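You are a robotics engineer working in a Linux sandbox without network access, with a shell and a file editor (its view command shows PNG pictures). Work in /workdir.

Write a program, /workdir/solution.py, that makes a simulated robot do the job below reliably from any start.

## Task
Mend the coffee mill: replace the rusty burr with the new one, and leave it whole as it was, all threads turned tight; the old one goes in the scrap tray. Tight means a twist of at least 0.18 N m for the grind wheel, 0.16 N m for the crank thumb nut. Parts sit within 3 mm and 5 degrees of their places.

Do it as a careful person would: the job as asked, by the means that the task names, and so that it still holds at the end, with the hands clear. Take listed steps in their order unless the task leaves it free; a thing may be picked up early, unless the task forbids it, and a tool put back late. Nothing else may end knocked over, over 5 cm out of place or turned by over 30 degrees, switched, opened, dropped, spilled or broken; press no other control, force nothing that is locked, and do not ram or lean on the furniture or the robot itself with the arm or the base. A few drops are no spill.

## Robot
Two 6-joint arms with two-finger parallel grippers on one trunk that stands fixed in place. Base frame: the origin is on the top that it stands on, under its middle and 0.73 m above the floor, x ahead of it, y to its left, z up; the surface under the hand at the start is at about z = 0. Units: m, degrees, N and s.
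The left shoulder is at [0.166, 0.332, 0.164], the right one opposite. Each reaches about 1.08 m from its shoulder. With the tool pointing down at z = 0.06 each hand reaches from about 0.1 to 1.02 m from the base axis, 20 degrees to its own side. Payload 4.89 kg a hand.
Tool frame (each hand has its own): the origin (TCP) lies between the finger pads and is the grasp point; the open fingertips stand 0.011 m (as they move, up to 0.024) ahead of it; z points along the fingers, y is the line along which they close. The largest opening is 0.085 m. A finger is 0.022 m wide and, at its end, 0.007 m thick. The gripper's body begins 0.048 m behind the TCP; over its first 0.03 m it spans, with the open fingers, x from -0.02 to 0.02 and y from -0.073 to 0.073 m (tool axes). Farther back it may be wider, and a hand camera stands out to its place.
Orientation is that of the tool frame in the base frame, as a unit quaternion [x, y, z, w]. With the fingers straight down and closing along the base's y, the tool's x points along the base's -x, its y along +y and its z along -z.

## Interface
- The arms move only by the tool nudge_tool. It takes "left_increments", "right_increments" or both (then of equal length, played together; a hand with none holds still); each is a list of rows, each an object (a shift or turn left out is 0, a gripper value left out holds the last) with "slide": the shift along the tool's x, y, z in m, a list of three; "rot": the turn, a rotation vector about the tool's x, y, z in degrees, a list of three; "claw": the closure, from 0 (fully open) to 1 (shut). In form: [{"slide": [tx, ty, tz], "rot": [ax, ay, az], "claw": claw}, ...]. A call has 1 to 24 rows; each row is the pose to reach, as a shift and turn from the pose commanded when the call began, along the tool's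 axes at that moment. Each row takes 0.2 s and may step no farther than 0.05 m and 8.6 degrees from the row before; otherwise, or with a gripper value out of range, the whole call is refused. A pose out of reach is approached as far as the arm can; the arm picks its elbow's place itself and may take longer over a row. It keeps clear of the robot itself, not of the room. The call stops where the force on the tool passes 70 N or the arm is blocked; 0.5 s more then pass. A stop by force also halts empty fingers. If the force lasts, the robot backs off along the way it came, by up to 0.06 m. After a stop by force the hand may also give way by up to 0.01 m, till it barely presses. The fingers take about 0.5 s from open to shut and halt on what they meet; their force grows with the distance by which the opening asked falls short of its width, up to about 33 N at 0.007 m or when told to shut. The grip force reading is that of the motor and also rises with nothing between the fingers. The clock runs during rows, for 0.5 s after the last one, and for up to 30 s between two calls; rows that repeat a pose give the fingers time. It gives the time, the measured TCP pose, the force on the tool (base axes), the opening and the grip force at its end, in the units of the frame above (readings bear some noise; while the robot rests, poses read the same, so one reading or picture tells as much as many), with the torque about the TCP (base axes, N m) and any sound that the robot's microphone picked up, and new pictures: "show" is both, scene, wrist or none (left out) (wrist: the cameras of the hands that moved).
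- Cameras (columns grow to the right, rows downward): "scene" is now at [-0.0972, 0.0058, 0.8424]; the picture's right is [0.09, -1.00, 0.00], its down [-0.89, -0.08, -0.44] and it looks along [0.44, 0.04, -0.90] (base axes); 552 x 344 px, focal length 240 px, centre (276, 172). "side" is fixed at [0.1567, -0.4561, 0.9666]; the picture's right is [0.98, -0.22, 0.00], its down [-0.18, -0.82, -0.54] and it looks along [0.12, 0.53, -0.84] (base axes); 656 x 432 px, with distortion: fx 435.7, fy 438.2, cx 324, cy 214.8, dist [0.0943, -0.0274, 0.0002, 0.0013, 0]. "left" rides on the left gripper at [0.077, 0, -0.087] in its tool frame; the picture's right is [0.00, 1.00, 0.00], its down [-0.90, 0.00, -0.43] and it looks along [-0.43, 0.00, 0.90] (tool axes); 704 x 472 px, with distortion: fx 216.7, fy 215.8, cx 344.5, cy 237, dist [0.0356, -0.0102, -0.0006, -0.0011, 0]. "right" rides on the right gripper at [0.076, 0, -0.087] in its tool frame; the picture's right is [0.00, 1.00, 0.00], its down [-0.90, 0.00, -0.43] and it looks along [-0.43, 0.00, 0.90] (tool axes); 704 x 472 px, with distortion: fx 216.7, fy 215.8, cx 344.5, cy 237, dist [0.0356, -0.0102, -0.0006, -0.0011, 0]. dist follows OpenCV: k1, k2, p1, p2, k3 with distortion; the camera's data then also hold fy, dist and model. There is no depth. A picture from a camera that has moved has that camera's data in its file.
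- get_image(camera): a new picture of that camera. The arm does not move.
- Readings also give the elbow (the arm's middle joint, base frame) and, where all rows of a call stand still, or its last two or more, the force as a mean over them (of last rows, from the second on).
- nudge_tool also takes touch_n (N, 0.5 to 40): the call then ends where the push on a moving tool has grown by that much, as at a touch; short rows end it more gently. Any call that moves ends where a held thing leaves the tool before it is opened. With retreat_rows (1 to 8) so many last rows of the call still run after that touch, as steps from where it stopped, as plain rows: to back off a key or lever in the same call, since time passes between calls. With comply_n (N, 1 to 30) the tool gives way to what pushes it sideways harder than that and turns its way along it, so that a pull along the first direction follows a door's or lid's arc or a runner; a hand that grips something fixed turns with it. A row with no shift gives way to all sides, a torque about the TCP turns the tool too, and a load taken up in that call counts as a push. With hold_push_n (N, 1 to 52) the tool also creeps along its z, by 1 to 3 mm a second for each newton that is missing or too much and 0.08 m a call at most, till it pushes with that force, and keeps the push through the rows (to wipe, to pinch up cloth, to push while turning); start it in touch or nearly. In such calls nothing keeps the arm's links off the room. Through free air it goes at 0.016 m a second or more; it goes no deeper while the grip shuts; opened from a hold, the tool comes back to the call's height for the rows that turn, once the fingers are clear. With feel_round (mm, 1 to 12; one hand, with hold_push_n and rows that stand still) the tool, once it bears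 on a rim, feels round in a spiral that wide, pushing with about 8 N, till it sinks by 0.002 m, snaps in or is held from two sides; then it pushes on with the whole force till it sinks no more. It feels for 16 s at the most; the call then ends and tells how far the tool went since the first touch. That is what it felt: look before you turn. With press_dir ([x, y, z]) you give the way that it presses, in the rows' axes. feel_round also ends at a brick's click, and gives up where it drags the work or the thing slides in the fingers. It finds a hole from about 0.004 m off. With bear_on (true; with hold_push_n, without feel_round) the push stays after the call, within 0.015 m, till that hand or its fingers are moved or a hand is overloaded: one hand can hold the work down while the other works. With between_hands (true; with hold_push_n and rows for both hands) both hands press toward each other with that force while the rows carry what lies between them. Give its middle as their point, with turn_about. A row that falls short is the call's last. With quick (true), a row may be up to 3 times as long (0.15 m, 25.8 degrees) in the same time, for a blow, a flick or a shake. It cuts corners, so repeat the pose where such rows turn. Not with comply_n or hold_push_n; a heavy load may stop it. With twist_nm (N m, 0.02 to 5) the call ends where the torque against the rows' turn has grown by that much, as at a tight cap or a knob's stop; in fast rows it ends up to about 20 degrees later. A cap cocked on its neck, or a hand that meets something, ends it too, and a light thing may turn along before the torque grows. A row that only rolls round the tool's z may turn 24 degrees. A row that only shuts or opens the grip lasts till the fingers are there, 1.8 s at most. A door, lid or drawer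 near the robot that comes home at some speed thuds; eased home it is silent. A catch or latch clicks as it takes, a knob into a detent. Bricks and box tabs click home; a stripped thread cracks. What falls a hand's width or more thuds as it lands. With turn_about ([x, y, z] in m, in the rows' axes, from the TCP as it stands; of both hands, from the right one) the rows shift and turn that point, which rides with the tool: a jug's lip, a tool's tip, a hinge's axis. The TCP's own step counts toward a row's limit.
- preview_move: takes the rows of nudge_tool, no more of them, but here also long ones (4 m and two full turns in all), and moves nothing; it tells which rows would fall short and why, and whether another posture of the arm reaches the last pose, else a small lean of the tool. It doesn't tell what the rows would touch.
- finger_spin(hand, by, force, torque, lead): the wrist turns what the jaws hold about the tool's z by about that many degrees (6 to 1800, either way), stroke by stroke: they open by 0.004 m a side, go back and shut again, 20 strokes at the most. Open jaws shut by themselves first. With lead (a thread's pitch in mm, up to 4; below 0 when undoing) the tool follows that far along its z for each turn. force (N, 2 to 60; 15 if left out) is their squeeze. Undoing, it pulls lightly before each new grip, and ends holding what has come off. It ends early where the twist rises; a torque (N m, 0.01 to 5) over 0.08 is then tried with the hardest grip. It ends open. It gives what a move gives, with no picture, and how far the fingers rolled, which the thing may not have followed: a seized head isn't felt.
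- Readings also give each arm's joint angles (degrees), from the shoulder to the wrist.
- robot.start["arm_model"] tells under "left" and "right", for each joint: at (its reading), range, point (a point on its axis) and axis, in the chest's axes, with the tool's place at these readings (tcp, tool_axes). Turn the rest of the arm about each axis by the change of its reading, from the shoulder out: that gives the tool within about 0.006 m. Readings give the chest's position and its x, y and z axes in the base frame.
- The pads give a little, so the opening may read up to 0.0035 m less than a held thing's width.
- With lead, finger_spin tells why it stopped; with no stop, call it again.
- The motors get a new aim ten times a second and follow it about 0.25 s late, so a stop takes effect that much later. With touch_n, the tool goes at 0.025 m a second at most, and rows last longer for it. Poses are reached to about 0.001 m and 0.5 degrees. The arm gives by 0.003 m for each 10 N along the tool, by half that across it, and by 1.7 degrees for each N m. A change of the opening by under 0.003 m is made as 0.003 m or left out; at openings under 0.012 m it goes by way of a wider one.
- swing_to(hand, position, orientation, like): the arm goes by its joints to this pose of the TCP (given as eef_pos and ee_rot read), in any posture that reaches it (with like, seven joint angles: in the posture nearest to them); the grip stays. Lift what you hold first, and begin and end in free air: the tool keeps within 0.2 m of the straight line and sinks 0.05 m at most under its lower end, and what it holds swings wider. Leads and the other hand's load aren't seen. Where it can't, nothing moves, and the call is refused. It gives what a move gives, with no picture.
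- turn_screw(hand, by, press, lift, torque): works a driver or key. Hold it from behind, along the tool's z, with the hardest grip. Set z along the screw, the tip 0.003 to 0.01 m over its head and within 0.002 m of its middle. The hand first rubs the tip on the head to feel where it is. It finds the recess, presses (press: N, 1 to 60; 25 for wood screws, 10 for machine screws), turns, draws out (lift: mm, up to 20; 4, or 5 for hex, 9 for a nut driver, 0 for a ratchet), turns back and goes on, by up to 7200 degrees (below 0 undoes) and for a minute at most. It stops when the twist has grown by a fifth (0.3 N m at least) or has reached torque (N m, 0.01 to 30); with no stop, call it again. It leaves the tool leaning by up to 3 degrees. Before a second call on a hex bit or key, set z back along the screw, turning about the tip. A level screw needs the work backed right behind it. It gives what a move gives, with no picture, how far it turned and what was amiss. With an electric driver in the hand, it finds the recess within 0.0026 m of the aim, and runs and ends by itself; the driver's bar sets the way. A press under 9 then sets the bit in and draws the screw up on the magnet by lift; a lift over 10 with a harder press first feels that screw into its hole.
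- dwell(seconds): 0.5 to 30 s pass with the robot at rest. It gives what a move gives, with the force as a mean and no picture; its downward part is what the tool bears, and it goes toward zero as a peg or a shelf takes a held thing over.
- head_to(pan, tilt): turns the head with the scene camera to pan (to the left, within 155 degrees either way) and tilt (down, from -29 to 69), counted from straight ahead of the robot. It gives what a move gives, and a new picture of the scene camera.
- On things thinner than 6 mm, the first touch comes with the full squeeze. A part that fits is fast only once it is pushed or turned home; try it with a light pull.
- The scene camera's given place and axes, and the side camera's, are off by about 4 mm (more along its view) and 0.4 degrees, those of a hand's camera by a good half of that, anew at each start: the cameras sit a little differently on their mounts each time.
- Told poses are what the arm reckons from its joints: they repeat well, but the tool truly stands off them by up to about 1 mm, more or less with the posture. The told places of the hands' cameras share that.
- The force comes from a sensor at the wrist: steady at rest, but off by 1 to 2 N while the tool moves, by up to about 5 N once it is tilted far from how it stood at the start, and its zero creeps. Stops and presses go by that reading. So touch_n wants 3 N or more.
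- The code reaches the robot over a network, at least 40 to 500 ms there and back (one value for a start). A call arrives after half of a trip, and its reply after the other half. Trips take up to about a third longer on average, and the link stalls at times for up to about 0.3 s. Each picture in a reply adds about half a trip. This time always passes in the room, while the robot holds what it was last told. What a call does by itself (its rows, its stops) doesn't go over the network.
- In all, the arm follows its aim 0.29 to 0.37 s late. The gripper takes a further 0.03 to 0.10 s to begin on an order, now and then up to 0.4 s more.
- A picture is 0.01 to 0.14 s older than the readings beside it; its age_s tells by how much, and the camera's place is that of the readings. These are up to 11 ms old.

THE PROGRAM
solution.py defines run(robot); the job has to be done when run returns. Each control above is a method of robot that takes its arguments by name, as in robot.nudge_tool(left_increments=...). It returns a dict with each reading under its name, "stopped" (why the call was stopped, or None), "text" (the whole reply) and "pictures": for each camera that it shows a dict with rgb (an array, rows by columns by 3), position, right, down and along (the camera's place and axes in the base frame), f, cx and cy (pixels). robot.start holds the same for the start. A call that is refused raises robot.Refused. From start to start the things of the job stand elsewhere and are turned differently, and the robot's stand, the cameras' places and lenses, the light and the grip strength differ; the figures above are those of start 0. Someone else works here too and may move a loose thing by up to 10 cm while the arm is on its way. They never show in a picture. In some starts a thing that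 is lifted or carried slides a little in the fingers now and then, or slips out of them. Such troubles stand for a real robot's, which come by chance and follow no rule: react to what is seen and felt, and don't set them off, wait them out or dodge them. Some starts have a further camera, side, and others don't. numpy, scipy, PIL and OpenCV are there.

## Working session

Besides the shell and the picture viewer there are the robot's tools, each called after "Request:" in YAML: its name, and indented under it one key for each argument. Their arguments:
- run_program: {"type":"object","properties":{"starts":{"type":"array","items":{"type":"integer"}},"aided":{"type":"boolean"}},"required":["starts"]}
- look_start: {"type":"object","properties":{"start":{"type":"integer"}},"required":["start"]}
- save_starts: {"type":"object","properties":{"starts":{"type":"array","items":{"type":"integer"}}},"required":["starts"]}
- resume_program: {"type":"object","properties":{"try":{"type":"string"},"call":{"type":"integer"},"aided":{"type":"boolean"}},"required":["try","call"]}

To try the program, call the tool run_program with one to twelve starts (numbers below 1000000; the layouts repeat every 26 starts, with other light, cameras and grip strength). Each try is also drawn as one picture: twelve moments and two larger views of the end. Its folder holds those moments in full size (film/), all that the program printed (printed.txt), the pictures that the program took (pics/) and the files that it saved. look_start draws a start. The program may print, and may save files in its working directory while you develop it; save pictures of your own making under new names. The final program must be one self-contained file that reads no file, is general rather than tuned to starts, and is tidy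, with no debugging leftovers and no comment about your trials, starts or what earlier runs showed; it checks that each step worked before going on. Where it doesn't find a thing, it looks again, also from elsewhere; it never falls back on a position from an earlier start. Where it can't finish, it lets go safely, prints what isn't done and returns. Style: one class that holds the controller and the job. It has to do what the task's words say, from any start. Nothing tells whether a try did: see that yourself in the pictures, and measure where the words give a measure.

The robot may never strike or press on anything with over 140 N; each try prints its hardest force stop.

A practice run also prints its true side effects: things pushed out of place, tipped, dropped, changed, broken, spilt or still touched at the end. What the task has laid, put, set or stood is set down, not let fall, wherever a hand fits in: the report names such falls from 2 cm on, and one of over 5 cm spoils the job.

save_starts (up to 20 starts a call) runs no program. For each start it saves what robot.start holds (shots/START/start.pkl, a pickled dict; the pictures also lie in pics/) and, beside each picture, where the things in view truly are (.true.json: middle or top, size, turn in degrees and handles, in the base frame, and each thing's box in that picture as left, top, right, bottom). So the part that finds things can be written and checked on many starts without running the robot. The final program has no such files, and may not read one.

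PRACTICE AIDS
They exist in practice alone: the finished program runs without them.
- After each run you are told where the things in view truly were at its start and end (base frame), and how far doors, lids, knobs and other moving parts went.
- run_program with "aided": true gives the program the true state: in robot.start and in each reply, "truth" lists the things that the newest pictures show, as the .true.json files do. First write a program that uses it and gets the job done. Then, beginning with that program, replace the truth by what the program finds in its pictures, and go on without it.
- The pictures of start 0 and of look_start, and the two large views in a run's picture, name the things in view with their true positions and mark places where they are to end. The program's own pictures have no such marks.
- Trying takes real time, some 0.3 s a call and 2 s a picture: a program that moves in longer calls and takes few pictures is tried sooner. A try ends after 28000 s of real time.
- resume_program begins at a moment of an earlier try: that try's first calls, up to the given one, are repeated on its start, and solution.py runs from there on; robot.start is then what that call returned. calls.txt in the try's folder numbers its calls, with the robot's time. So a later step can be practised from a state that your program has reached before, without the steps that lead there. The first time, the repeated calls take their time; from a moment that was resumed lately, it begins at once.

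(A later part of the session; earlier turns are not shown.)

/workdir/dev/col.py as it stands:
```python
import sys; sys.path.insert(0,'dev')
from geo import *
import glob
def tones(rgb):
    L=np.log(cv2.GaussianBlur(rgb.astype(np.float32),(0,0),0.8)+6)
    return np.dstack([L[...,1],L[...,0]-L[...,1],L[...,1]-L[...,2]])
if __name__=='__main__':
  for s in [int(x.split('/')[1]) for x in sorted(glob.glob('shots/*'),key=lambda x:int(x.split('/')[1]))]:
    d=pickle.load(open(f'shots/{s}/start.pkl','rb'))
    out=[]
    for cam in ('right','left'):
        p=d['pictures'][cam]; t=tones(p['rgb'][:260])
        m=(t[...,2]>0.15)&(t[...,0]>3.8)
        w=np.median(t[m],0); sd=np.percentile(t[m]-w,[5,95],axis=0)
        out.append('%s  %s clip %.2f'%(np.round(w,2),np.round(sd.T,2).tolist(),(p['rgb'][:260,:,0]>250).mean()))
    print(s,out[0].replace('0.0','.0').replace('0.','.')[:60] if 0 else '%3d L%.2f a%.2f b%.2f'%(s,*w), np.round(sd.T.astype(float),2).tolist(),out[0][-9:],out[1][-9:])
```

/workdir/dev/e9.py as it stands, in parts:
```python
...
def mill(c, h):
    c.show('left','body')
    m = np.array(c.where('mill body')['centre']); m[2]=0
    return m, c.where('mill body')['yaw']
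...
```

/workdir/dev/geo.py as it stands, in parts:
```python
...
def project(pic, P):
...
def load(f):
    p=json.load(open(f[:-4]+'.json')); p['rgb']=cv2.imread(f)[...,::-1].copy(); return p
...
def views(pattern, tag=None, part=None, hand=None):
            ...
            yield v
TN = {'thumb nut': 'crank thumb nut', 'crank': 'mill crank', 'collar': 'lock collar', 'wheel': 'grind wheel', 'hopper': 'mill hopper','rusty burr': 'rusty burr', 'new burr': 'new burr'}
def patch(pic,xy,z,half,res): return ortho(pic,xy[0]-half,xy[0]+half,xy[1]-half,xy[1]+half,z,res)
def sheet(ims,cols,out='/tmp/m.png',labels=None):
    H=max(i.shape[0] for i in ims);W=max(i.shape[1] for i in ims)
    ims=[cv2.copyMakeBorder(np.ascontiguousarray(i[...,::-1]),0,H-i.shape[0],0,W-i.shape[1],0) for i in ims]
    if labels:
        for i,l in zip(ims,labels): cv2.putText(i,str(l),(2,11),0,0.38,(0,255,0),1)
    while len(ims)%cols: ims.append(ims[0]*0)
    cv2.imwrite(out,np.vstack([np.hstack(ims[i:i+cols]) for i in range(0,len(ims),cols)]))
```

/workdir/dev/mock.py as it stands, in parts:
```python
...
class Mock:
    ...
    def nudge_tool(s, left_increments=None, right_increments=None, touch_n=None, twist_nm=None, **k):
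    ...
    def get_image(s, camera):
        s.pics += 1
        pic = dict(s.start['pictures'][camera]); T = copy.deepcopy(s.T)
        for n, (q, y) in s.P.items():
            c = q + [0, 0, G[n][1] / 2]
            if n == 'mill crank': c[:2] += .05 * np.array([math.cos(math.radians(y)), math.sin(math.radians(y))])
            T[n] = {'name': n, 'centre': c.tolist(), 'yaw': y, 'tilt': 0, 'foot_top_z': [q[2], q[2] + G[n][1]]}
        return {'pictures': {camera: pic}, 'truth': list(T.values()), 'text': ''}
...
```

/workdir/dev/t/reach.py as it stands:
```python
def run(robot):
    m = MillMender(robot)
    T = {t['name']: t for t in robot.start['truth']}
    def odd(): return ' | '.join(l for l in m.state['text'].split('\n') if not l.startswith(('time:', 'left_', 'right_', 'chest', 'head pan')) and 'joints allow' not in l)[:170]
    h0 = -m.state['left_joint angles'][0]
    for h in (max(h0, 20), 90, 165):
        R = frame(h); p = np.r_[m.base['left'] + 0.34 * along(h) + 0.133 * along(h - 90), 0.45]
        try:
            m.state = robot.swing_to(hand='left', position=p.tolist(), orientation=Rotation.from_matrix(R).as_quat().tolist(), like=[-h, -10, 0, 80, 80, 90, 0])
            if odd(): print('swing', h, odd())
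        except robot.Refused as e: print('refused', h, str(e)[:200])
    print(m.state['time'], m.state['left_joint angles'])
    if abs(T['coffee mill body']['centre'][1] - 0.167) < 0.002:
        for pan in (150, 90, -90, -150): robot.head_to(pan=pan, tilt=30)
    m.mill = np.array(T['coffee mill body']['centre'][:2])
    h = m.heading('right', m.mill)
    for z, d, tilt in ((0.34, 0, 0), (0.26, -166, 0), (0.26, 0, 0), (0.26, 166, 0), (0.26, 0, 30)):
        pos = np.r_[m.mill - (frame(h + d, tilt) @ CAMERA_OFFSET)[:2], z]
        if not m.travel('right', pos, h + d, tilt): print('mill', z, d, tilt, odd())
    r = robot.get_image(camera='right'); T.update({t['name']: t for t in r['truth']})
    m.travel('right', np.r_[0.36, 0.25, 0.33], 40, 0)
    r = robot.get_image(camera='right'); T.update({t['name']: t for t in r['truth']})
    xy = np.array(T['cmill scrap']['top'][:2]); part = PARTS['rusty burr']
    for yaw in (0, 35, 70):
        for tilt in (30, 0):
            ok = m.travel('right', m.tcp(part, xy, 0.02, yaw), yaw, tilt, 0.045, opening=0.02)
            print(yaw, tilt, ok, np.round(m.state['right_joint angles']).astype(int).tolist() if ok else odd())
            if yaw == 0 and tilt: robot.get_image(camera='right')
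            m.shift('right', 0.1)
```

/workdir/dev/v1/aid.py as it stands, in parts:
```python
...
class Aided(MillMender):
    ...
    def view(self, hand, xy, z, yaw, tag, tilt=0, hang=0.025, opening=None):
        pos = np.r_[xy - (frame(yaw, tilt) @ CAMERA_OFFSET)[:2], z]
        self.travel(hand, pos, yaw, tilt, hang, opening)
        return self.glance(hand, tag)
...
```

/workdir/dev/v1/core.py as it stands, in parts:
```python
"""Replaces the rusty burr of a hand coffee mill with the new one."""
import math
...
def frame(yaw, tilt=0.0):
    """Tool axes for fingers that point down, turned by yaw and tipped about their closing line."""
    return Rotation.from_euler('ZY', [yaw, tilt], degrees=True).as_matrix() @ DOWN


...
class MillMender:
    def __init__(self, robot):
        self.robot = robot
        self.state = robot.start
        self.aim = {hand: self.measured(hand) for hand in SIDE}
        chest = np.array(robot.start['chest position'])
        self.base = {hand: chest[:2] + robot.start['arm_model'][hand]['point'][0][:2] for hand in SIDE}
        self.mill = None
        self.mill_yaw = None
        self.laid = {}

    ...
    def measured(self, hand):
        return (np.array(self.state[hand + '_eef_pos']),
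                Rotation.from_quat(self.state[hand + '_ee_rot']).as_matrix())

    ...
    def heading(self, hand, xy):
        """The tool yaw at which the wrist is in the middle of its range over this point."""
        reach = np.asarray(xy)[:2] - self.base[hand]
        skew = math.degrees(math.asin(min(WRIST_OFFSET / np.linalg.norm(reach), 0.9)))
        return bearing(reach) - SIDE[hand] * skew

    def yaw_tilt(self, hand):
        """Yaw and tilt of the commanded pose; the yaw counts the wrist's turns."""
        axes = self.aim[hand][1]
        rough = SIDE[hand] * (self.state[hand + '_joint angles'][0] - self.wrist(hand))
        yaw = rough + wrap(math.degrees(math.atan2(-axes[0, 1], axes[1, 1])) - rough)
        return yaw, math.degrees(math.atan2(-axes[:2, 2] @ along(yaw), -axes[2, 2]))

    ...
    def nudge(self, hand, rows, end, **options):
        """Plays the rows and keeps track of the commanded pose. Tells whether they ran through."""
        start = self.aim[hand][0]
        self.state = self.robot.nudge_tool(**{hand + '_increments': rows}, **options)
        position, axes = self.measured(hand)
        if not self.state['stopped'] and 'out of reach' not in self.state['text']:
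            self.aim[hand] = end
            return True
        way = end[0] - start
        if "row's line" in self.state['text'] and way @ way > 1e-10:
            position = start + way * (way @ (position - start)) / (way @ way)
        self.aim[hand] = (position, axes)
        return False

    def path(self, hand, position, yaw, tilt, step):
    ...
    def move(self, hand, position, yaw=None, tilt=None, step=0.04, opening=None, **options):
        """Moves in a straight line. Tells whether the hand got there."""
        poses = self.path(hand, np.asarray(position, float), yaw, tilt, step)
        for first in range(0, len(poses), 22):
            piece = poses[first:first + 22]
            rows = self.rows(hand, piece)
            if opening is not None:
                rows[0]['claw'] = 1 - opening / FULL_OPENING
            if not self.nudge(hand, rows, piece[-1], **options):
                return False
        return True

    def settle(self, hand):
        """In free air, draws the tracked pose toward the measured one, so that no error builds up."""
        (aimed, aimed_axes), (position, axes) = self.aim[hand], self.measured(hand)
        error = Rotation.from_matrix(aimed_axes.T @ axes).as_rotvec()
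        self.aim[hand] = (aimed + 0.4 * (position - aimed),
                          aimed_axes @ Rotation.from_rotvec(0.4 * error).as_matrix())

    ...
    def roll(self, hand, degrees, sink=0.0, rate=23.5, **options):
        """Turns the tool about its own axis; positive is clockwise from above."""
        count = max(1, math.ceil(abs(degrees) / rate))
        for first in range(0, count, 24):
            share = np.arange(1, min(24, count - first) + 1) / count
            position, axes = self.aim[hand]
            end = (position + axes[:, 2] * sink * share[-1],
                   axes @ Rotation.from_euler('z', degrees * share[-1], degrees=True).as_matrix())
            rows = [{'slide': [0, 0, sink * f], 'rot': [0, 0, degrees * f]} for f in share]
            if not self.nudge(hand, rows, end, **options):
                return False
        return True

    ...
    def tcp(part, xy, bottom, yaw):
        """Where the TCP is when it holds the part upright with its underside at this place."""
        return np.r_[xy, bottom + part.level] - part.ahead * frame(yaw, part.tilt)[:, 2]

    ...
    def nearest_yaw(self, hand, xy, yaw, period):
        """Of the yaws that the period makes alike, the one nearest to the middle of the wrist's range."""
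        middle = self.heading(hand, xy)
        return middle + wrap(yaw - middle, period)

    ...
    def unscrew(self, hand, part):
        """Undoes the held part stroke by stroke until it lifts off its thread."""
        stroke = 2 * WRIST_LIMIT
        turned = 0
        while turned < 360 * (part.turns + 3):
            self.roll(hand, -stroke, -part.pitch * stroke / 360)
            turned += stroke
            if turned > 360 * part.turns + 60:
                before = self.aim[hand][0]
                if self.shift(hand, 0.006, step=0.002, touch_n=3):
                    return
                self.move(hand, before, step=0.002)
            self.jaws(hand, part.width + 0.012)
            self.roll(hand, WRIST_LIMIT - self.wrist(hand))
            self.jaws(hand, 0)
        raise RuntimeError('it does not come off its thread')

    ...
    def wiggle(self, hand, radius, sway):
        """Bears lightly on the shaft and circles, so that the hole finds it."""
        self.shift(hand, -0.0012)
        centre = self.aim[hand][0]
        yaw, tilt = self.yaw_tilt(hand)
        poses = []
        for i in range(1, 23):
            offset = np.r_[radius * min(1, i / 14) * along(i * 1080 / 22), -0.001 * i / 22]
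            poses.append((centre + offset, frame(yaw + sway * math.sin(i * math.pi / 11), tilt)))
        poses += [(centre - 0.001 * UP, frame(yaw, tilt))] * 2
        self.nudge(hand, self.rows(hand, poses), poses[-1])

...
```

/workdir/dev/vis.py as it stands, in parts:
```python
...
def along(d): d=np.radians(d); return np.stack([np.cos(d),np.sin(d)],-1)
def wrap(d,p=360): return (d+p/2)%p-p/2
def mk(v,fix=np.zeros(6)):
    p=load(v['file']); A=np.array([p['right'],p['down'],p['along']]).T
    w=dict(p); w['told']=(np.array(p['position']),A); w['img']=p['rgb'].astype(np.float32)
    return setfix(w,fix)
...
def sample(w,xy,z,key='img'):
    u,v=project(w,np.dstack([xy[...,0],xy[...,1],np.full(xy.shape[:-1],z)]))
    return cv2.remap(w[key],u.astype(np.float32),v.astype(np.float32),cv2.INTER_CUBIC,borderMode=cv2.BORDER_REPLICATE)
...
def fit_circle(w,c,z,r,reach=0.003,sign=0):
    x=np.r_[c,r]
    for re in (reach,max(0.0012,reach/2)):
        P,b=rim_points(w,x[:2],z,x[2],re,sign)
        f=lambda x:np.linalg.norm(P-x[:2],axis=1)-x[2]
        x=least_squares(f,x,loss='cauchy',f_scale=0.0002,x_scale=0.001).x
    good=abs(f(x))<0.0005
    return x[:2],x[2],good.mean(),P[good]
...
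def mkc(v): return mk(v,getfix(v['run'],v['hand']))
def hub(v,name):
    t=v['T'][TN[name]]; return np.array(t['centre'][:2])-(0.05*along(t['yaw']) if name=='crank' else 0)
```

```bash
cd /workdir; cat > dev/t/cs.py <<'E'
import sys; sys.path.insert(0,'dev')
from vis import *
from col import tones
from collections import defaultdict
np.set_printoptions(suppress=True,precision=2,linewidth=170)
S=defaultdict(list)
def ring(w,c,z,r0,r1):
    rs=np.linspace(r0,r1,5); P=np.array(c)+rs[None,:,None]*along(np.arange(0,360,10.))[:,None,:]
    u,v=project(w,np.dstack([P,np.full(P.shape[:2],z)]))
    if u.min()<0 or v.min()<0 or u.max()>700 or v.max()>262: return None
    return np.median(sample(w,P,z,'t').reshape(-1,3),0)
for run in sorted(glob.glob('runs/017*')):
    run=run[5:]; ref={}; Ls=[]
    for v in views(run):
        if v['tag'] in('pregrasp','gripped','lifted','hover','stuck','released','fail'): continue
        w=mkc(v); t=tones(w['rgb']); top=t[:260]; m=np.median(top[(top[...,2]>0.15)&(top[...,0]>3.5)],0)
        ref.setdefault(v['hand'],m); Ls.append(m-ref[v['hand']]); w['t']=t-ref[v['hand']]
        T=v['T']
        def add(k,*a):
            x=ring(w,*a)
            if x is not None: S[k].append(x)
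        if 'cmill scrap' in T: add('red',T['cmill scrap']['top'][:2],.004,.025,.04)
        for n,tn in TN.items():
            if tn not in T or T[tn]['tilt']>5: continue
            z0,z1=T[tn]['foot_top_z']; c=hub(v,n)
            if z0<0.01:
                if n=='new burr': add('blue',c,.004,.028,.035); add('new burr cone',c,.02,.013,.017); add('new burr top',c,z1,.007,.009)
                if n=='hopper': add('hopper t',c,.04,.028,.04)
                if n=='wheel': add('wheel t',c,z1,.008,.014)
                if n=='collar': add('collar t',c,z1,.007,.009)
                if n=='crank': add('crank t',c+0.04*along(T[tn]['yaw']),.012,0,.003)
                if n=='thumb nut': add('nut t',c,.009,.008,.0105); add('nut cap',c,.015,0,.005)
        if v['tag'] in('mill','survey','cal') and 'coffee mill body' in T:
            c=T['coffee mill body']['centre'][:2]
            if v['hand']=='right': add('hopper m',c,.15,.028,.042)
            else: add('plate',c,.105,.024,.030); add('rust',c,.125,.012,.016)
            if v['tag']=='mill' and v['hand']=='right': add('top '+v['part']+' in',c,.18,.007,.0095); add('top '+v['part']+' out',c,.172,.0145,.016)
    print(run,ref['right'],np.percentile(Ls,[2,50,98],axis=0).T.ravel())
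for k in sorted(S): print('%-20s %3d'%(k,len(S[k])),np.percentile(S[k],[0,50,100],axis=0).T.ravel())
E
python3 dev/t/cs.py
```

```text
017_start104 [4.96 0.15 0.28] [-0.33 -0.13  0.03 -0.    0.    0.01 -0.    0.    0.01]
017_start106 [5.12 0.15 0.29] [-0.32 -0.11  0.13 -0.01  0.    0.01 -0.01  0.    0.02]
017_start111 [5.02 0.11 0.29] [-0.42 -0.09  0.12 -0.    0.    0.01 -0.01  0.01  0.01]
017_start122 [4.9  0.23 0.4 ] [-0.33 -0.13  0.1  -0.01  0.    0.01 -0.03  0.    0.01]
017_start125 [5.07 0.18 0.35] [-0.46 -0.1   0.32 -0.01  0.    0.02 -0.03  0.01  0.03]
017_start129 [4.92 0.14 0.28] [-0.34 -0.04  0.17 -0.    0.    0.01 -0.01  0.    0.01]
blue                  40 [-1.38 -0.85 -0.29 -0.74 -0.59 -0.32 -0.78 -0.74 -0.58]
collar t              37 [-2.11 -1.38  0.56 -0.19 -0.14 -0.06 -0.42 -0.28 -0.21]
crank t               50 [-2.75 -1.53 -0.26 -0.2  -0.12  0.02 -0.35 -0.27 -0.03]
hopper m              62 [-2.75 -1.98 -1.79  0.63  0.77  0.96 -0.08  0.47  0.82]
hopper t               6 [-2.02 -1.85 -1.6   0.66  0.69  0.7   0.5   0.55  0.67]
new burr cone         55 [-1.39 -0.95 -0.1  -0.51 -0.24 -0.01 -0.7  -0.48 -0.01]
new burr top          60 [-2.06 -0.79  0.63 -0.33 -0.2  -0.13 -0.57 -0.38 -0.28]
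nut cap               79 [-1.77 -1.38  0.43 -0.19  0.13  0.25 -0.12  0.69  0.95]
nut t                 78 [-1.36 -1.07 -0.65  0.12  0.18  0.22  0.21  0.72  0.87]
plate                 22 [-1.56 -0.83 -0.66 -0.15 -0.14 -0.13 -0.3  -0.29 -0.27]
red                   42 [-1.18 -0.91 -0.06  0.37  0.83  0.91 -0.28 -0.23 -0.2 ]
rust                  30 [-1.54 -1.09 -0.88  0.44  0.45  0.49  0.29  0.36  0.43]
top collar in          6 [ 0.38  0.43  0.53 -0.17 -0.16 -0.15 -0.31 -0.3  -0.29]
top collar out         6 [ 0.32  0.4   0.52 -0.14 -0.08 -0.04 -0.04  0.23  0.31]
top crank in           6 [-0.81 -0.73 -0.58 -0.12 -0.12 -0.1  -0.28 -0.28 -0.25]
top crank out          6 [ 0.16  0.24  0.46 -0.14 -0.08 -0.   -0.24  0.22  0.37]
top hopper in          5 [-0.9  -0.76 -0.68 -0.14 -0.14 -0.13 -0.29 -0.29 -0.28]
top hopper out         5 [-1.77 -1.36 -1.27  0.14  0.22  0.33 -0.14 -0.1  -0.03]
top thumb nut in       9 [-0.77 -0.69 -0.58  0.07  0.11  0.12  0.54  0.63  0.65]
top thumb nut out      9 [-0.07  0.03  0.18 -0.1  -0.02  0.01 -0.12  0.23  0.31]
top wheel in           5 [ 0.28  0.43  0.53 -0.14 -0.08 -0.02 -0.08  0.27  0.36]
top wheel out          5 [ 0.27  0.4   0.52 -0.13 -0.09 -0.03 -0.13  0.23  0.33]
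wheel t               29 [-2.03 -1.01  0.6  -0.2   0.1   0.27 -0.34  0.53  0.71]
```

```bash
cd /workdir; python3 - <<'E'
import sys; sys.path.insert(0,'dev')
from vis import *
ims=[];L=[]
for run,tags in (('017_start125','far collar|far new burr|far hopper'),('017_start129','far crank|far thumb nut|tray')):
  for v in views(run,tags): ims.append(load(v['file'])['rgb'][:330]); L.append(v['tag'])
sheet(ims,2,'/tmp/m.png',L)
E
```

```text
(no output)
```

View /tmp/m.png

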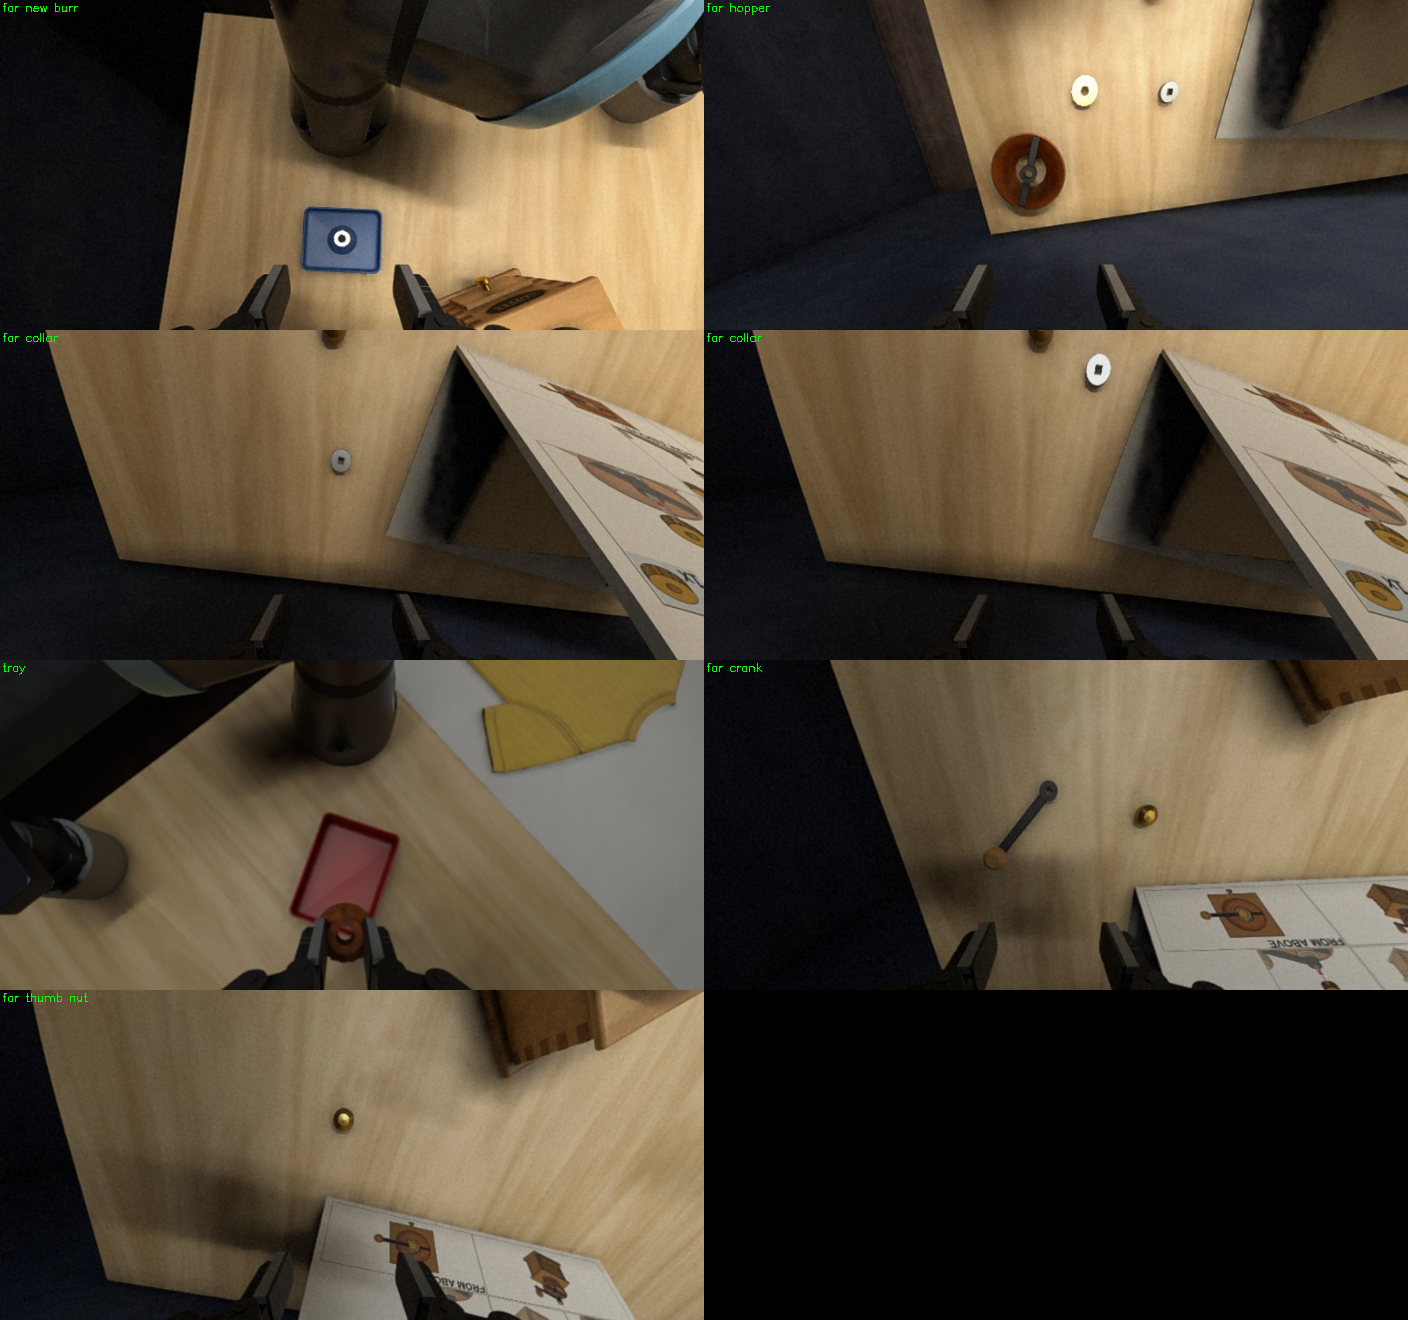

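```bash
cd /workdir; mkdir -p dev/v2; cat > dev/v2/sight.py <<'E'
def pixels(view, xy, z):
    """Where points at the height z lie in the picture; those behind the camera fall outside it."""
    local = (np.concatenate([xy, np.broadcast_to(z, xy.shape[:-1])[..., None]], -1) - view.origin) @ view.axes
    x, y = np.moveaxis(local[..., :2] / np.maximum(local[..., 2:], 1e-4), -1, 0)
    fx, fy, cx, cy, k1, k2, p1, p2, k3 = view.lens
    r2 = np.minimum(x * x + y * y, 4.5)
    gain = 1 + r2 * (k1 + r2 * (k2 + r2 * k3))
    u = cx + fx * (x * gain + 2 * p1 * x * y + p2 * (r2 + 2 * np.minimum(x * x, r2)))
    v = cy + fy * (y * gain + 2 * p2 * x * y + p1 * (r2 + 2 * np.minimum(y * y, r2)))
    return np.clip(u, -1e4, 1e4).astype(np.float32), np.clip(v, -1e4, 1e4).astype(np.float32)


def sample(view, image, xy, z):
    return cv2.remap(image, *pixels(view, xy, z), cv2.INTER_CUBIC, borderMode=cv2.BORDER_REPLICATE)


def square_grid(centre, half, step):
    ticks = np.arange(-half, half + step / 2, step)
    return np.dstack(np.meshgrid(ticks, ticks, indexing='ij')) + centre


def polar_grid(centre, radii, angles):
    return centre + np.asarray(radii)[None, :, None] * along(angles)[:, None, :]


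def find_rings(view, centre, half, z, radius):
    """Level circles of this radius and height near the centre, as (share of the rim seen, middle), best first."""
    step = max(radius / 16, 0.7 * (view.origin[2] - z) / view.lens[0])
    grid = square_grid(centre, half + radius, step)
    patch = cv2.GaussianBlur(sample(view, view.tones, grid, z), (0, 0), 0.7) * [1, 2, 1.5]
    gx, gy = np.gradient(patch, axis=(0, 1))
    edges = ((gx + 1j * gy) ** 2).sum(2) / ((gx ** 2 + gy ** 2).sum(2) + 0.04 ** 2)
    offsets = square_grid(0, math.ceil(radius / step) + 2, 1) @ [1, 1j]
    ring = np.exp(-((abs(offsets) - radius / step) / 0.9) ** 2)
    kernel = ring / ring.sum() * np.exp(2j * np.angle(offsets))
    score = cv2.filter2D(edges.real, -1, kernel.real) + cv2.filter2D(edges.imag, -1, kernel.imag)
    peaks = (score == cv2.dilate(score, np.ones((9, 9)))) & (score > 0.3)
    return sorted(zip(score[peaks], grid[peaks]), key=lambda found: -found[0])
E
cat > dev/t/ds.py <<'E'
import sys; sys.path.insert(0,'/workdir/dev')
import numpy as np, cv2, math, glob, pickle, json
import geo, vis
from geo import views, sheet, TN, load
from vis import along, wrap, hub
from collections import namedtuple, defaultdict
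from scipy.optimize import least_squares
from scipy.spatial.transform import Rotation
from col import tones
np.set_printoptions(suppress=True,precision=2,linewidth=170)
View=namedtuple('View','rgb tones origin axes lens')
exec(open('/workdir/dev/v2/sight.py').read())
_R={}
def mkview(v):
    w=vis.mkc(v); t=tones(w['rgb']); k=(v['run'],v['hand'])
    if k not in _R:
        q=tones(load(next(views(v['run'],hand=v['hand']))['file'])['rgb'])[:260]; _R[k]=np.median(q[(q[...,2]>0.15)&(q[...,0]>3.5)],0)
    return View(w['img'],t-_R[k],w['position'],w['axes'],(w['f'],w['fy'],w['cx'],w['cy'],*w['dist']))
E
cat > dev/t/r1.py <<'E'
from ds import *
RING={'new burr':(0.035,0.0104),'hopper':(0.053,0.0493),'wheel':(0.009,0.0171),'collar':(0.009,0.0114),'crank':(0.012,0.0105),'thumb nut':(0.009,0.012)}
S=defaultdict(list)
for v in views('017*','survey|far *|near *|cal|mill'):
    w=mkview(v); T=v['T']; kind=v['tag'].split()[0]
    items=[(n,hub(v,n),*RING[n]) for n in RING if TN[n] in T and T[TN[n]]['foot_top_z'][0]<0.01 and T[TN[n]]['tilt']<5] if kind in('far','near','survey') else []
    if kind in('survey','cal','mill') and 'coffee mill body' in T:
        c=np.array(T['coffee mill body']['centre'][:2]); items.append(('mill',c,0.156,0.047) if v['hand']=='right' else ('plate',c,0.105,0.0376))
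    for n,c,z,r in items:
        u,vv=pixels(w,polar_grid(c,[r],np.arange(0,360,30)),z)
        if u.min()<5 or u.max()>699 or vv.min()<5 or vv.max()>262 or np.linalg.norm(c-w.origin[:2])>1.1*(w.origin[2]-z): continue
        F=find_rings(w,c+0.0007,0.12,z,r)
        t=[(s,np.linalg.norm(p-c)) for s,p in F if np.linalg.norm(p-c)<0.008]; f=[s for s,p in F if np.linalg.norm(p-c)>=0.008]
        S[n,kind].append((t[0][0] if t else 0,t[0][1]*1e3 if t else 0,f[0] if f else 0))
for k in sorted(S): print(k,len(S[k]),np.percentile(S[k],[0,50,100],axis=0).T.ravel())
print('yaw')
for v in views('017*','mill'):
    w=mkview(v); b=v['T']['coffee mill body']; c=np.array(b['centre'][:2]); z,r=(0.156,0.047) if v['hand']=='right' else (0.105,0.0376)
    c=vis.fit_circle(vis.mkc(v),c,z,r,0.003,1)[0]
    yaws=np.arange(0,90,0.25); side=np.r_[np.linspace(-0.06,-0.02,20),np.linspace(0.02,0.06,20)]
    out=[]
    for h in (0.065,):
        A=(yaws[:,None]+[0,90,180,270]).ravel()
        P=lambda d: c+d*along(A)[:,None]+side[None,:,None]*along(A+90)[:,None]
        D=sum(np.abs(np.clip(sample(w,w.tones,P(h+o+0.0008),0.1)-sample(w,w.tones,P(h+o-0.0008),0.1),-0.15,0.15).mean(1)).sum(1) for o in (-0.0008,0,0.0008)).reshape(-1,4).sum(1)
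        i=D.argmax(); out.append('%.1f(%.1f)'%(wrap(yaws[i]-b['yaw'],90),D[i]/D[abs(wrap(yaws-yaws[i],90))>6].max()))
    print(v['hand'][0],*out,end=' ')
E
cd dev/t; python3 r1.py
```

```text
('collar', 'far') 7 [0.85 0.89 0.95 0.23 0.68 1.27 0.41 0.49 0.93]
('collar', 'near') 6 [0.89 0.92 0.93 0.44 0.51 0.85 0.   0.51 0.84]
('crank', 'far') 6 [0.67 0.72 0.78 0.22 1.1  2.15 0.31 0.72 0.91]
('crank', 'near') 4 [0.6  0.76 0.8  0.19 0.69 1.28 0.   0.73 0.74]
('hopper', 'far') 3 [0.92 0.94 0.95 1.23 1.23 1.23 0.   0.31 0.37]
('hopper', 'near') 1 [0.95 0.95 0.95 1.23 1.23 1.23 0.   0.   0.  ]
('mill', 'cal') 24 [0.83 0.84 0.88 1.61 1.61 4.45 0.   0.38 0.55]
('mill', 'mill') 31 [0.84 0.92 0.94 1.61 1.61 2.13 0.   0.3  0.46]
('mill', 'survey') 6 [0.8  0.84 0.88 1.61 2.13 2.55 0.   0.42 0.55]
('new burr', 'far') 11 [0.94 0.95 0.97 0.25 0.88 1.3  0.39 0.56 0.68]
('new burr', 'near') 11 [0.93 0.95 0.97 0.46 0.89 1.06 0.37 0.57 0.76]
('new burr', 'survey') 8 [0.67 0.79 0.95 0.19 1.04 3.24 0.33 0.51 0.74]
('plate', 'cal') 20 [0.95 0.97 0.97 0.78 0.78 1.88 0.   0.4  0.61]
('plate', 'mill') 2 [0.96 0.96 0.97 0.78 0.78 0.78 0.36 0.36 0.37]
('thumb nut', 'far') 8 [0.91 0.94 0.96 0.13 0.77 1.15 0.   0.58 0.9 ]
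('thumb nut', 'near') 6 [0.87 0.93 0.97 0.8  1.21 2.95 0.   0.48 0.89]
('wheel', 'far') 4 [0.91 0.92 0.93 0.57 0.85 0.95 0.42 0.45 0.61]
('wheel', 'near') 4 [0.92 0.93 0.94 0.57 0.78 0.95 0.41 0.5  0.62]
yaw
r -0.2(6.5) r -0.5(5.9) r -0.2(5.9) r 0.5(5.1) r 0.8(5.2) r 0.8(5.3) r 0.8(5.1) r 0.0(5.5) l 0.0(2.7) r -0.2(9.2) r -0.2(8.5) r 0.0(8.4) r 0.0(9.3) r 0.0(9.1) l 0.0(4.4) r 0.2(9.9) r 0.0(9.4) r 0.0(9.4) r 0.0(9.7) r 0.0(9.6) r 0.0(10.2) l 0.2(3.7) r 0.2(6.1) r 0.5(6.1) r 0.5(6.5) r 0.5(6.5) r 0.5(7.2) l 0.5(2.3) r 0.2(5.8) r 0.2(7.7) r 0.5(8.3) r 0.2(8.3) r 0.2(8.4) r -0.5(7.6) l -0.5(4.6) r 0.2(8.5) 
```

```bash
cd /workdir; rm dev/v2/sight.py; cat > dev/v2/sol.py <<'E'
"""Replaces the rusty burr of a hand coffee mill with the new one."""
import math
from collections import namedtuple

import cv2
import numpy as np
from scipy.optimize import least_squares
from scipy.spatial.transform import Rotation

# seat: height of the underside in the mill. width: where it is gripped, level: how far above its underside,
# ahead: how far from the TCP, tilt: of the tool. period: turn that leaves it alike. pitch: of its thread.
# rim: height and radius of a circle on it that shows from above.
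Part = namedtuple('Part', 'seat height radius width level ahead tilt period pitch rim colour')
PARTS = {
    'thumb nut': Part(0.193, 0.017, 0.012, 0.0235, 0.0020, 0.0243, 0, 0, 0.0010, (0.009, 0.0120), 'brass'),
    'crank': Part(0.181, 0.045, 0.110, 0.0204, 0.0022, 0.0243, 0, 360, 0, (0.012, 0.0105), 'grey'),
    'collar': Part(0.172, 0.009, 0.012, 0.0232, 0.0018, 0.0243, 0, 90, 0, (0.009, 0.0114), 'grey'),
    'wheel': Part(0.163, 0.009, 0.017, 0.0332, 0.0020, 0.0234, 0, 0, 0.0015, (0.009, 0.0171), 'yellow'),
    'hopper': Part(0.103, 0.060, 0.050, 0.0220, 0.0470, 0.0243, 0, 180, 0, (0.053, 0.0493), 'copper'),
    'rusty burr': Part(0.103, 0.031, 0.021, 0.0208, 0.0270, 0.0180, 30, 0, 0, (0.031, 0.0104), 'copper'),
    'new burr': Part(0.103, 0.031, 0.021, 0.0208, 0.0270, 0.0180, 30, 0, 0, (0.031, 0.0104), 'steel'),
}
STACK = ('hopper', 'wheel', 'collar', 'crank', 'thumb nut')
THREAD_TURNS = 6
TIGHT = 0.3
BODY_TOP, BODY_HALF, SHOULDER, SHAFT_TOP, MILL_TOP = 0.100, 0.065, 0.191, 0.204, 0.226
HOPPER_RIM, PLATE_RIM = (0.156, 0.0470), (0.105, 0.0376)
CRANK_LENGTH = 0.095
TRAY_FLOOR, TRAY_TOP, LEAFLET_TOP = 0.004, 0.030, 0.270

# Limits of the logarithms of green, red over green and green over blue, counted from the table's wood.
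COLOURS = {
    'wood': ((-1.2, -0.12, -0.11), (9, 0.12, 0.25)),
    'grey': ((-9, -0.30, -0.48), (9, 0.06, -0.11)),
    'steel': ((-9, -0.60, -0.75), (9, 0.06, -0.11)),
    'brass': ((-9, -0.05, 0.28), (9, 0.33, 9)),
    'yellow': ((-1.9, -0.25, -0.20), (9, 0.33, 9)),
    'copper': ((-9, 0.30, -0.08), (9, 9, 9)),
    'red': ((-1.8, 0.22, -0.6), (9, 9, -0.08)),
    'blue': ((-1.8, -9, -9), (9, -0.27, -0.50)),
}

FULL_OPENING = 0.0853
WRIST_BEHIND, WRIST_OFFSET, WRIST_LIMIT = 0.242, 0.133, 166
CAMERA = np.array([0.077, 0.0, -0.087])
FINGER_ROW = 258
# Balls (x, y, z in the tool frame, radius) that cover the fingers, knuckles, body, camera and wrist.
HAND = np.array([[0, 0.024, 0.010, 0.012], [0, -0.024, 0.010, 0.012], [0, 0.042, -0.040, 0.022],
                 [0, -0.042, -0.040, 0.022], [0, 0.050, -0.065, 0.024], [0, -0.050, -0.065, 0.024],
                 [0, 0, -0.110, 0.045], [*CAMERA, 0.035], [0, 0, -WRIST_BEHIND, 0.060]])
SIDE = {'right': 1, 'left': -1}
DOWN = np.diag([-1.0, 1.0, -1.0])
UP = np.array([0.0, 0.0, 1.0])
CELL = 0.005
ROUND = np.arange(0, 360, 4.0)

View = namedtuple('View', 'rgb tones origin axes lens')
Pose = namedtuple('Pose', 'xy floor yaw')


# -------------------------------------------------------------------- geometry

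def frame(yaw, tilt=0.0):
    """Tool axes for fingers that point down, turned by yaw and tipped about their closing line."""
    return Rotation.from_euler('ZY', [yaw, tilt], degrees=True).as_matrix() @ DOWN


def along(degrees):
    return np.stack([np.cos(np.radians(degrees)), np.sin(np.radians(degrees))], -1)


def bearing(vector):
    return math.degrees(math.atan2(vector[1], vector[0]))


def wrap(degrees, period=360):
    return (degrees + period / 2) % period - period / 2


def distance(a, b):
    return np.linalg.norm(np.subtract(a, b), axis=-1)


def square_grid(centre, half, step):
    ticks = np.arange(-half, half + step / 2, step)
    return np.dstack(np.meshgrid(ticks, ticks, indexing='ij')) + centre


def polar_grid(centre, radii, angles=ROUND):
    return centre + np.asarray(radii)[None, :, None] * along(angles)[:, None, :]


# -------------------------------------------------------------------- pictures

def remounted(view, error):
    """The view with its camera shifted and turned in its own axes."""
    return view._replace(origin=view.origin + view.axes @ error[:3],
                         axes=view.axes @ Rotation.from_rotvec(error[3:6]).as_matrix())


def pixels(view, xy, z):
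    """Columns and rows of points at the height z."""
    points = np.concatenate([xy, np.broadcast_to(z, xy.shape[:-1])[..., None]], -1)
    local = (points - view.origin) @ view.axes
    x, y = np.moveaxis(np.clip(local[..., :2] / np.maximum(local[..., 2:], 1e-4), -3, 3), -1, 0)
    fx, fy, cx, cy, k1, k2, p1, p2, k3 = view.lens
    r2 = np.minimum(x * x + y * y, 4.5)
    gain = 1 + r2 * (k1 + r2 * (k2 + r2 * k3))
    column = cx + fx * (x * gain + 2 * p1 * x * y + p2 * (r2 + 2 * x * x))
    row = cy + fy * (y * gain + 2 * p2 * x * y + p1 * (r2 + 2 * y * y))
    return column.astype(np.float32), row.astype(np.float32)


def in_sight(view, xy, z):
    column, row = pixels(view, xy, z)
    return (column > 1) & (column < view.rgb.shape[1] - 2) & (row > 1) & (row < FINGER_ROW)


def sample(view, image, xy, z):
    return cv2.remap(image, *pixels(view, xy, z), cv2.INTER_CUBIC, borderMode=cv2.BORDER_REPLICATE)


def shows(view, colour, xy, z):
    """Which of the points have this colour in the picture."""
    tones, (low, high) = sample(view, view.tones, xy, z), COLOURS[colour]
    return ((tones > low) & (tones < high)).all(-1)


def find_rings(view, centre, half, z, radius):
    """Level circles of this height and radius near the centre, as (share of the rim seen, middle), best first."""
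    step = max(min(radius / 16, 0.0015), 0.7 * (view.origin[2] - z) / view.lens[0])
    grid = square_grid(centre, half + radius + 3 * step, step)
    patch = cv2.GaussianBlur(sample(view, view.tones, grid, z), (0, 0), 0.7) * [1, 2, 1.5]
    gx, gy = np.gradient(patch, axis=(0, 1))
    edges = ((gx + 1j * gy) ** 2).sum(2) / ((gx ** 2 + gy ** 2).sum(2) + 0.04 ** 2)
    offsets = square_grid(0, math.ceil(radius / step) + 2, 1) @ [1, 1j]
    ring = np.exp(-((abs(offsets) - radius / step) / 0.9) ** 2)
    kernel = ring / ring.sum() * np.exp(2j * np.angle(offsets))
    score = cv2.filter2D(edges.real, -1, kernel.real) + cv2.filter2D(edges.imag, -1, kernel.imag)
    peaks = (score == cv2.dilate(score, np.ones((9, 9)))) & (score > 0.3)
    peaks &= (distance(grid, centre) <= half) & in_sight(view, grid, z)
    return sorted(zip(score[peaks], grid[peaks]), key=lambda found: -found[0])


def ring_score(view, centre, z, radius):
    return max((score for score, _ in find_rings(view, centre, 0.004, z, radius)), default=0.0)


def fit_circle(view, centre, z, radius, reach, dark_inside=False):
    """Middle, radius and edge points of the circle that lies within reach of the given one."""
    circle = np.r_[centre, radius]
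    for span in (reach, max(0.0012, reach / 2)):
        radii = circle[2] + np.linspace(-span, span, 41)
        strip = sample(view, view.rgb, polar_grid(circle[:2], radii), z)
        slope = cv2.GaussianBlur(np.gradient(strip, axis=1), (7, 3), 0)
        strength = slope.sum(2) if dark_inside else np.linalg.norm(slope, axis=2)
        best = np.clip(strength.argmax(1), 1, 39)
        before, peak, after = (strength[np.arange(len(ROUND)), best + k] for k in (-1, 0, 1))
        fine = np.clip(0.5 * (before - after) / np.minimum(before - 2 * peak + after, -1e-6), -1, 1)
        points = circle[:2] + (radii[best] + fine * span / 20)[:, None] * along(ROUND)
        fit = least_squares(lambda c: distance(points, c[:2]) - c[2], circle,
                            loss='cauchy', f_scale=0.0002, x_scale=0.001)
        circle = fit.x
    return circle[:2], circle[2], points[abs(fit.fun) < 0.0005]


def fit_mounting(views, outlines, z, guess):
    """The camera error (6 values) and circle (3 values) that bring the outlines of several views together."""
    rays = [(np.c_[points, np.full(len(points), z)] - view.origin) @ view.axes
            for view, points in zip((remounted(view, guess) for view in views), outlines)]

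    def misfit(x):
        terms = [x[:3] / 0.0025, x[3:6] / 0.005]
        for view, local in zip((remounted(view, x) for view in views), rays):
            way = local @ view.axes.T
            points = view.origin[:2] + way[:, :2] * (z - view.origin[2]) / way[:, 2:]
            terms.append((distance(points, x[6:8]) - x[8]) / 0.0008)
        return np.concatenate(terms)
    return least_squares(misfit, guess, x_scale=0.001).x


def find_bar(view, centre, z, inner, outer):
    """Direction of a grey bar that runs out from the centre, or None."""
    angles = np.arange(0, 360, 0.5)
    grey = shows(view, 'grey', polar_grid(centre, np.linspace(inner, outer, 12), angles), z).mean(1)
    wide = np.mean([np.roll(grey, k) for k in range(-6, 7)], 0)
    offsets = wrap(angles - angles[wide.argmax()])
    near = abs(offsets) < 20
    if wide.max() < 0.7 or grey[near].mean() > 0.85:
        return None
    return angles[wide.argmax()] + np.average(offsets[near], weights=grey[near])


def square_hole_yaw(view, centre, z):
    grid = square_grid(centre, 0.008, 0.0002)
    gx, gy = np.gradient(cv2.GaussianBlur(sample(view, view.rgb, grid, z).sum(2), (0, 0), 2))
    slopes = (gx + 1j * gy)[distance(grid, centre) < 0.0075]
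    return np.angle((slopes ** 4 / (abs(slopes) ** 2 + 1e-6)).sum(), deg=True) / 4


def body_yaw(view, centre):
    """Direction of the edges of the mill's square top, from 0 to 90 degrees."""
    yaws = np.arange(0, 360, 0.25)
    spread = np.r_[np.linspace(-0.06, -0.02, 20), np.linspace(0.02, 0.06, 20)]
    lines = [sample(view, view.tones, polar_grid(centre, spread, yaws + 90)
                    + (BODY_HALF + 0.0008 * k) * along(yaws)[:, None], BODY_TOP) for k in range(-2, 3)]
    contrast = sum(abs(np.clip(outer - inner, -0.15, 0.15).mean(1)).sum(1)
                   for inner, outer in zip(lines, lines[2:]))
    return yaws[contrast.reshape(4, -1).sum(0).argmax()]


def find_tray(view, colour, centre, half, z):
    """Outline of the largest patch of a tray's colour near the centre, or None."""
    grid = square_grid(centre, half, 0.002)
    mask = (shows(view, colour, grid, z) & in_sight(view, grid, z)).astype(np.uint8)
    mask = cv2.morphologyEx(mask, cv2.MORPH_OPEN, np.ones((3, 3)))
    count, labels, stats, _ = cv2.connectedComponentsWithStats(mask)
    areas = stats[1:, cv2.CC_STAT_AREA] * 0.002 ** 2
    areas[areas > 0.03] = 0
    if count < 2 or areas.max() < 0.004:
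        return None
    return cv2.convexHull(grid[labels == 1 + areas.argmax()].astype(np.float32))[:, 0]


def middle_of(outline):
    return np.array(cv2.minAreaRect(outline)[0])


def find_mill(view, centre, half):
    """Rough middle of the mill near the centre and the rim by which it shows, or None."""
    for rim, colour, probe in ((HOPPER_RIM, 'copper', (0.030, 0.040)), (PLATE_RIM, 'grey', (0.025, 0.029))):
        for score, xy in find_rings(view, centre, half, *rim):
            if score > 0.62 and shows(view, colour, polar_grid(xy, probe), rim[0]).mean() > 0.45:
                return xy, rim
    return None


def topmost_part(view, centre, rim):
    """The uppermost part on the shaft, seen from straight above; None for the bare shaft."""
    def share(colour, radii, z):
        return shows(view, colour, polar_grid(centre, radii), z).mean()

    def has_rim(name):
        part = PARTS[name]
        return ring_score(view, centre, part.seat + part.rim[0], part.rim[1]) > 0.55

    if rim == PLATE_RIM:
        if share('copper', (0.013, 0.016), 0.12) > 0.5:
            return 'rusty burr'
        return 'new burr' if has_rim('new burr') else None
    if find_bar(view, centre, 0.19, 0.052, 0.068) is not None:
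        return 'thumb nut' if share('brass', (0.008, 0.010), 0.2) > 0.4 else 'crank'
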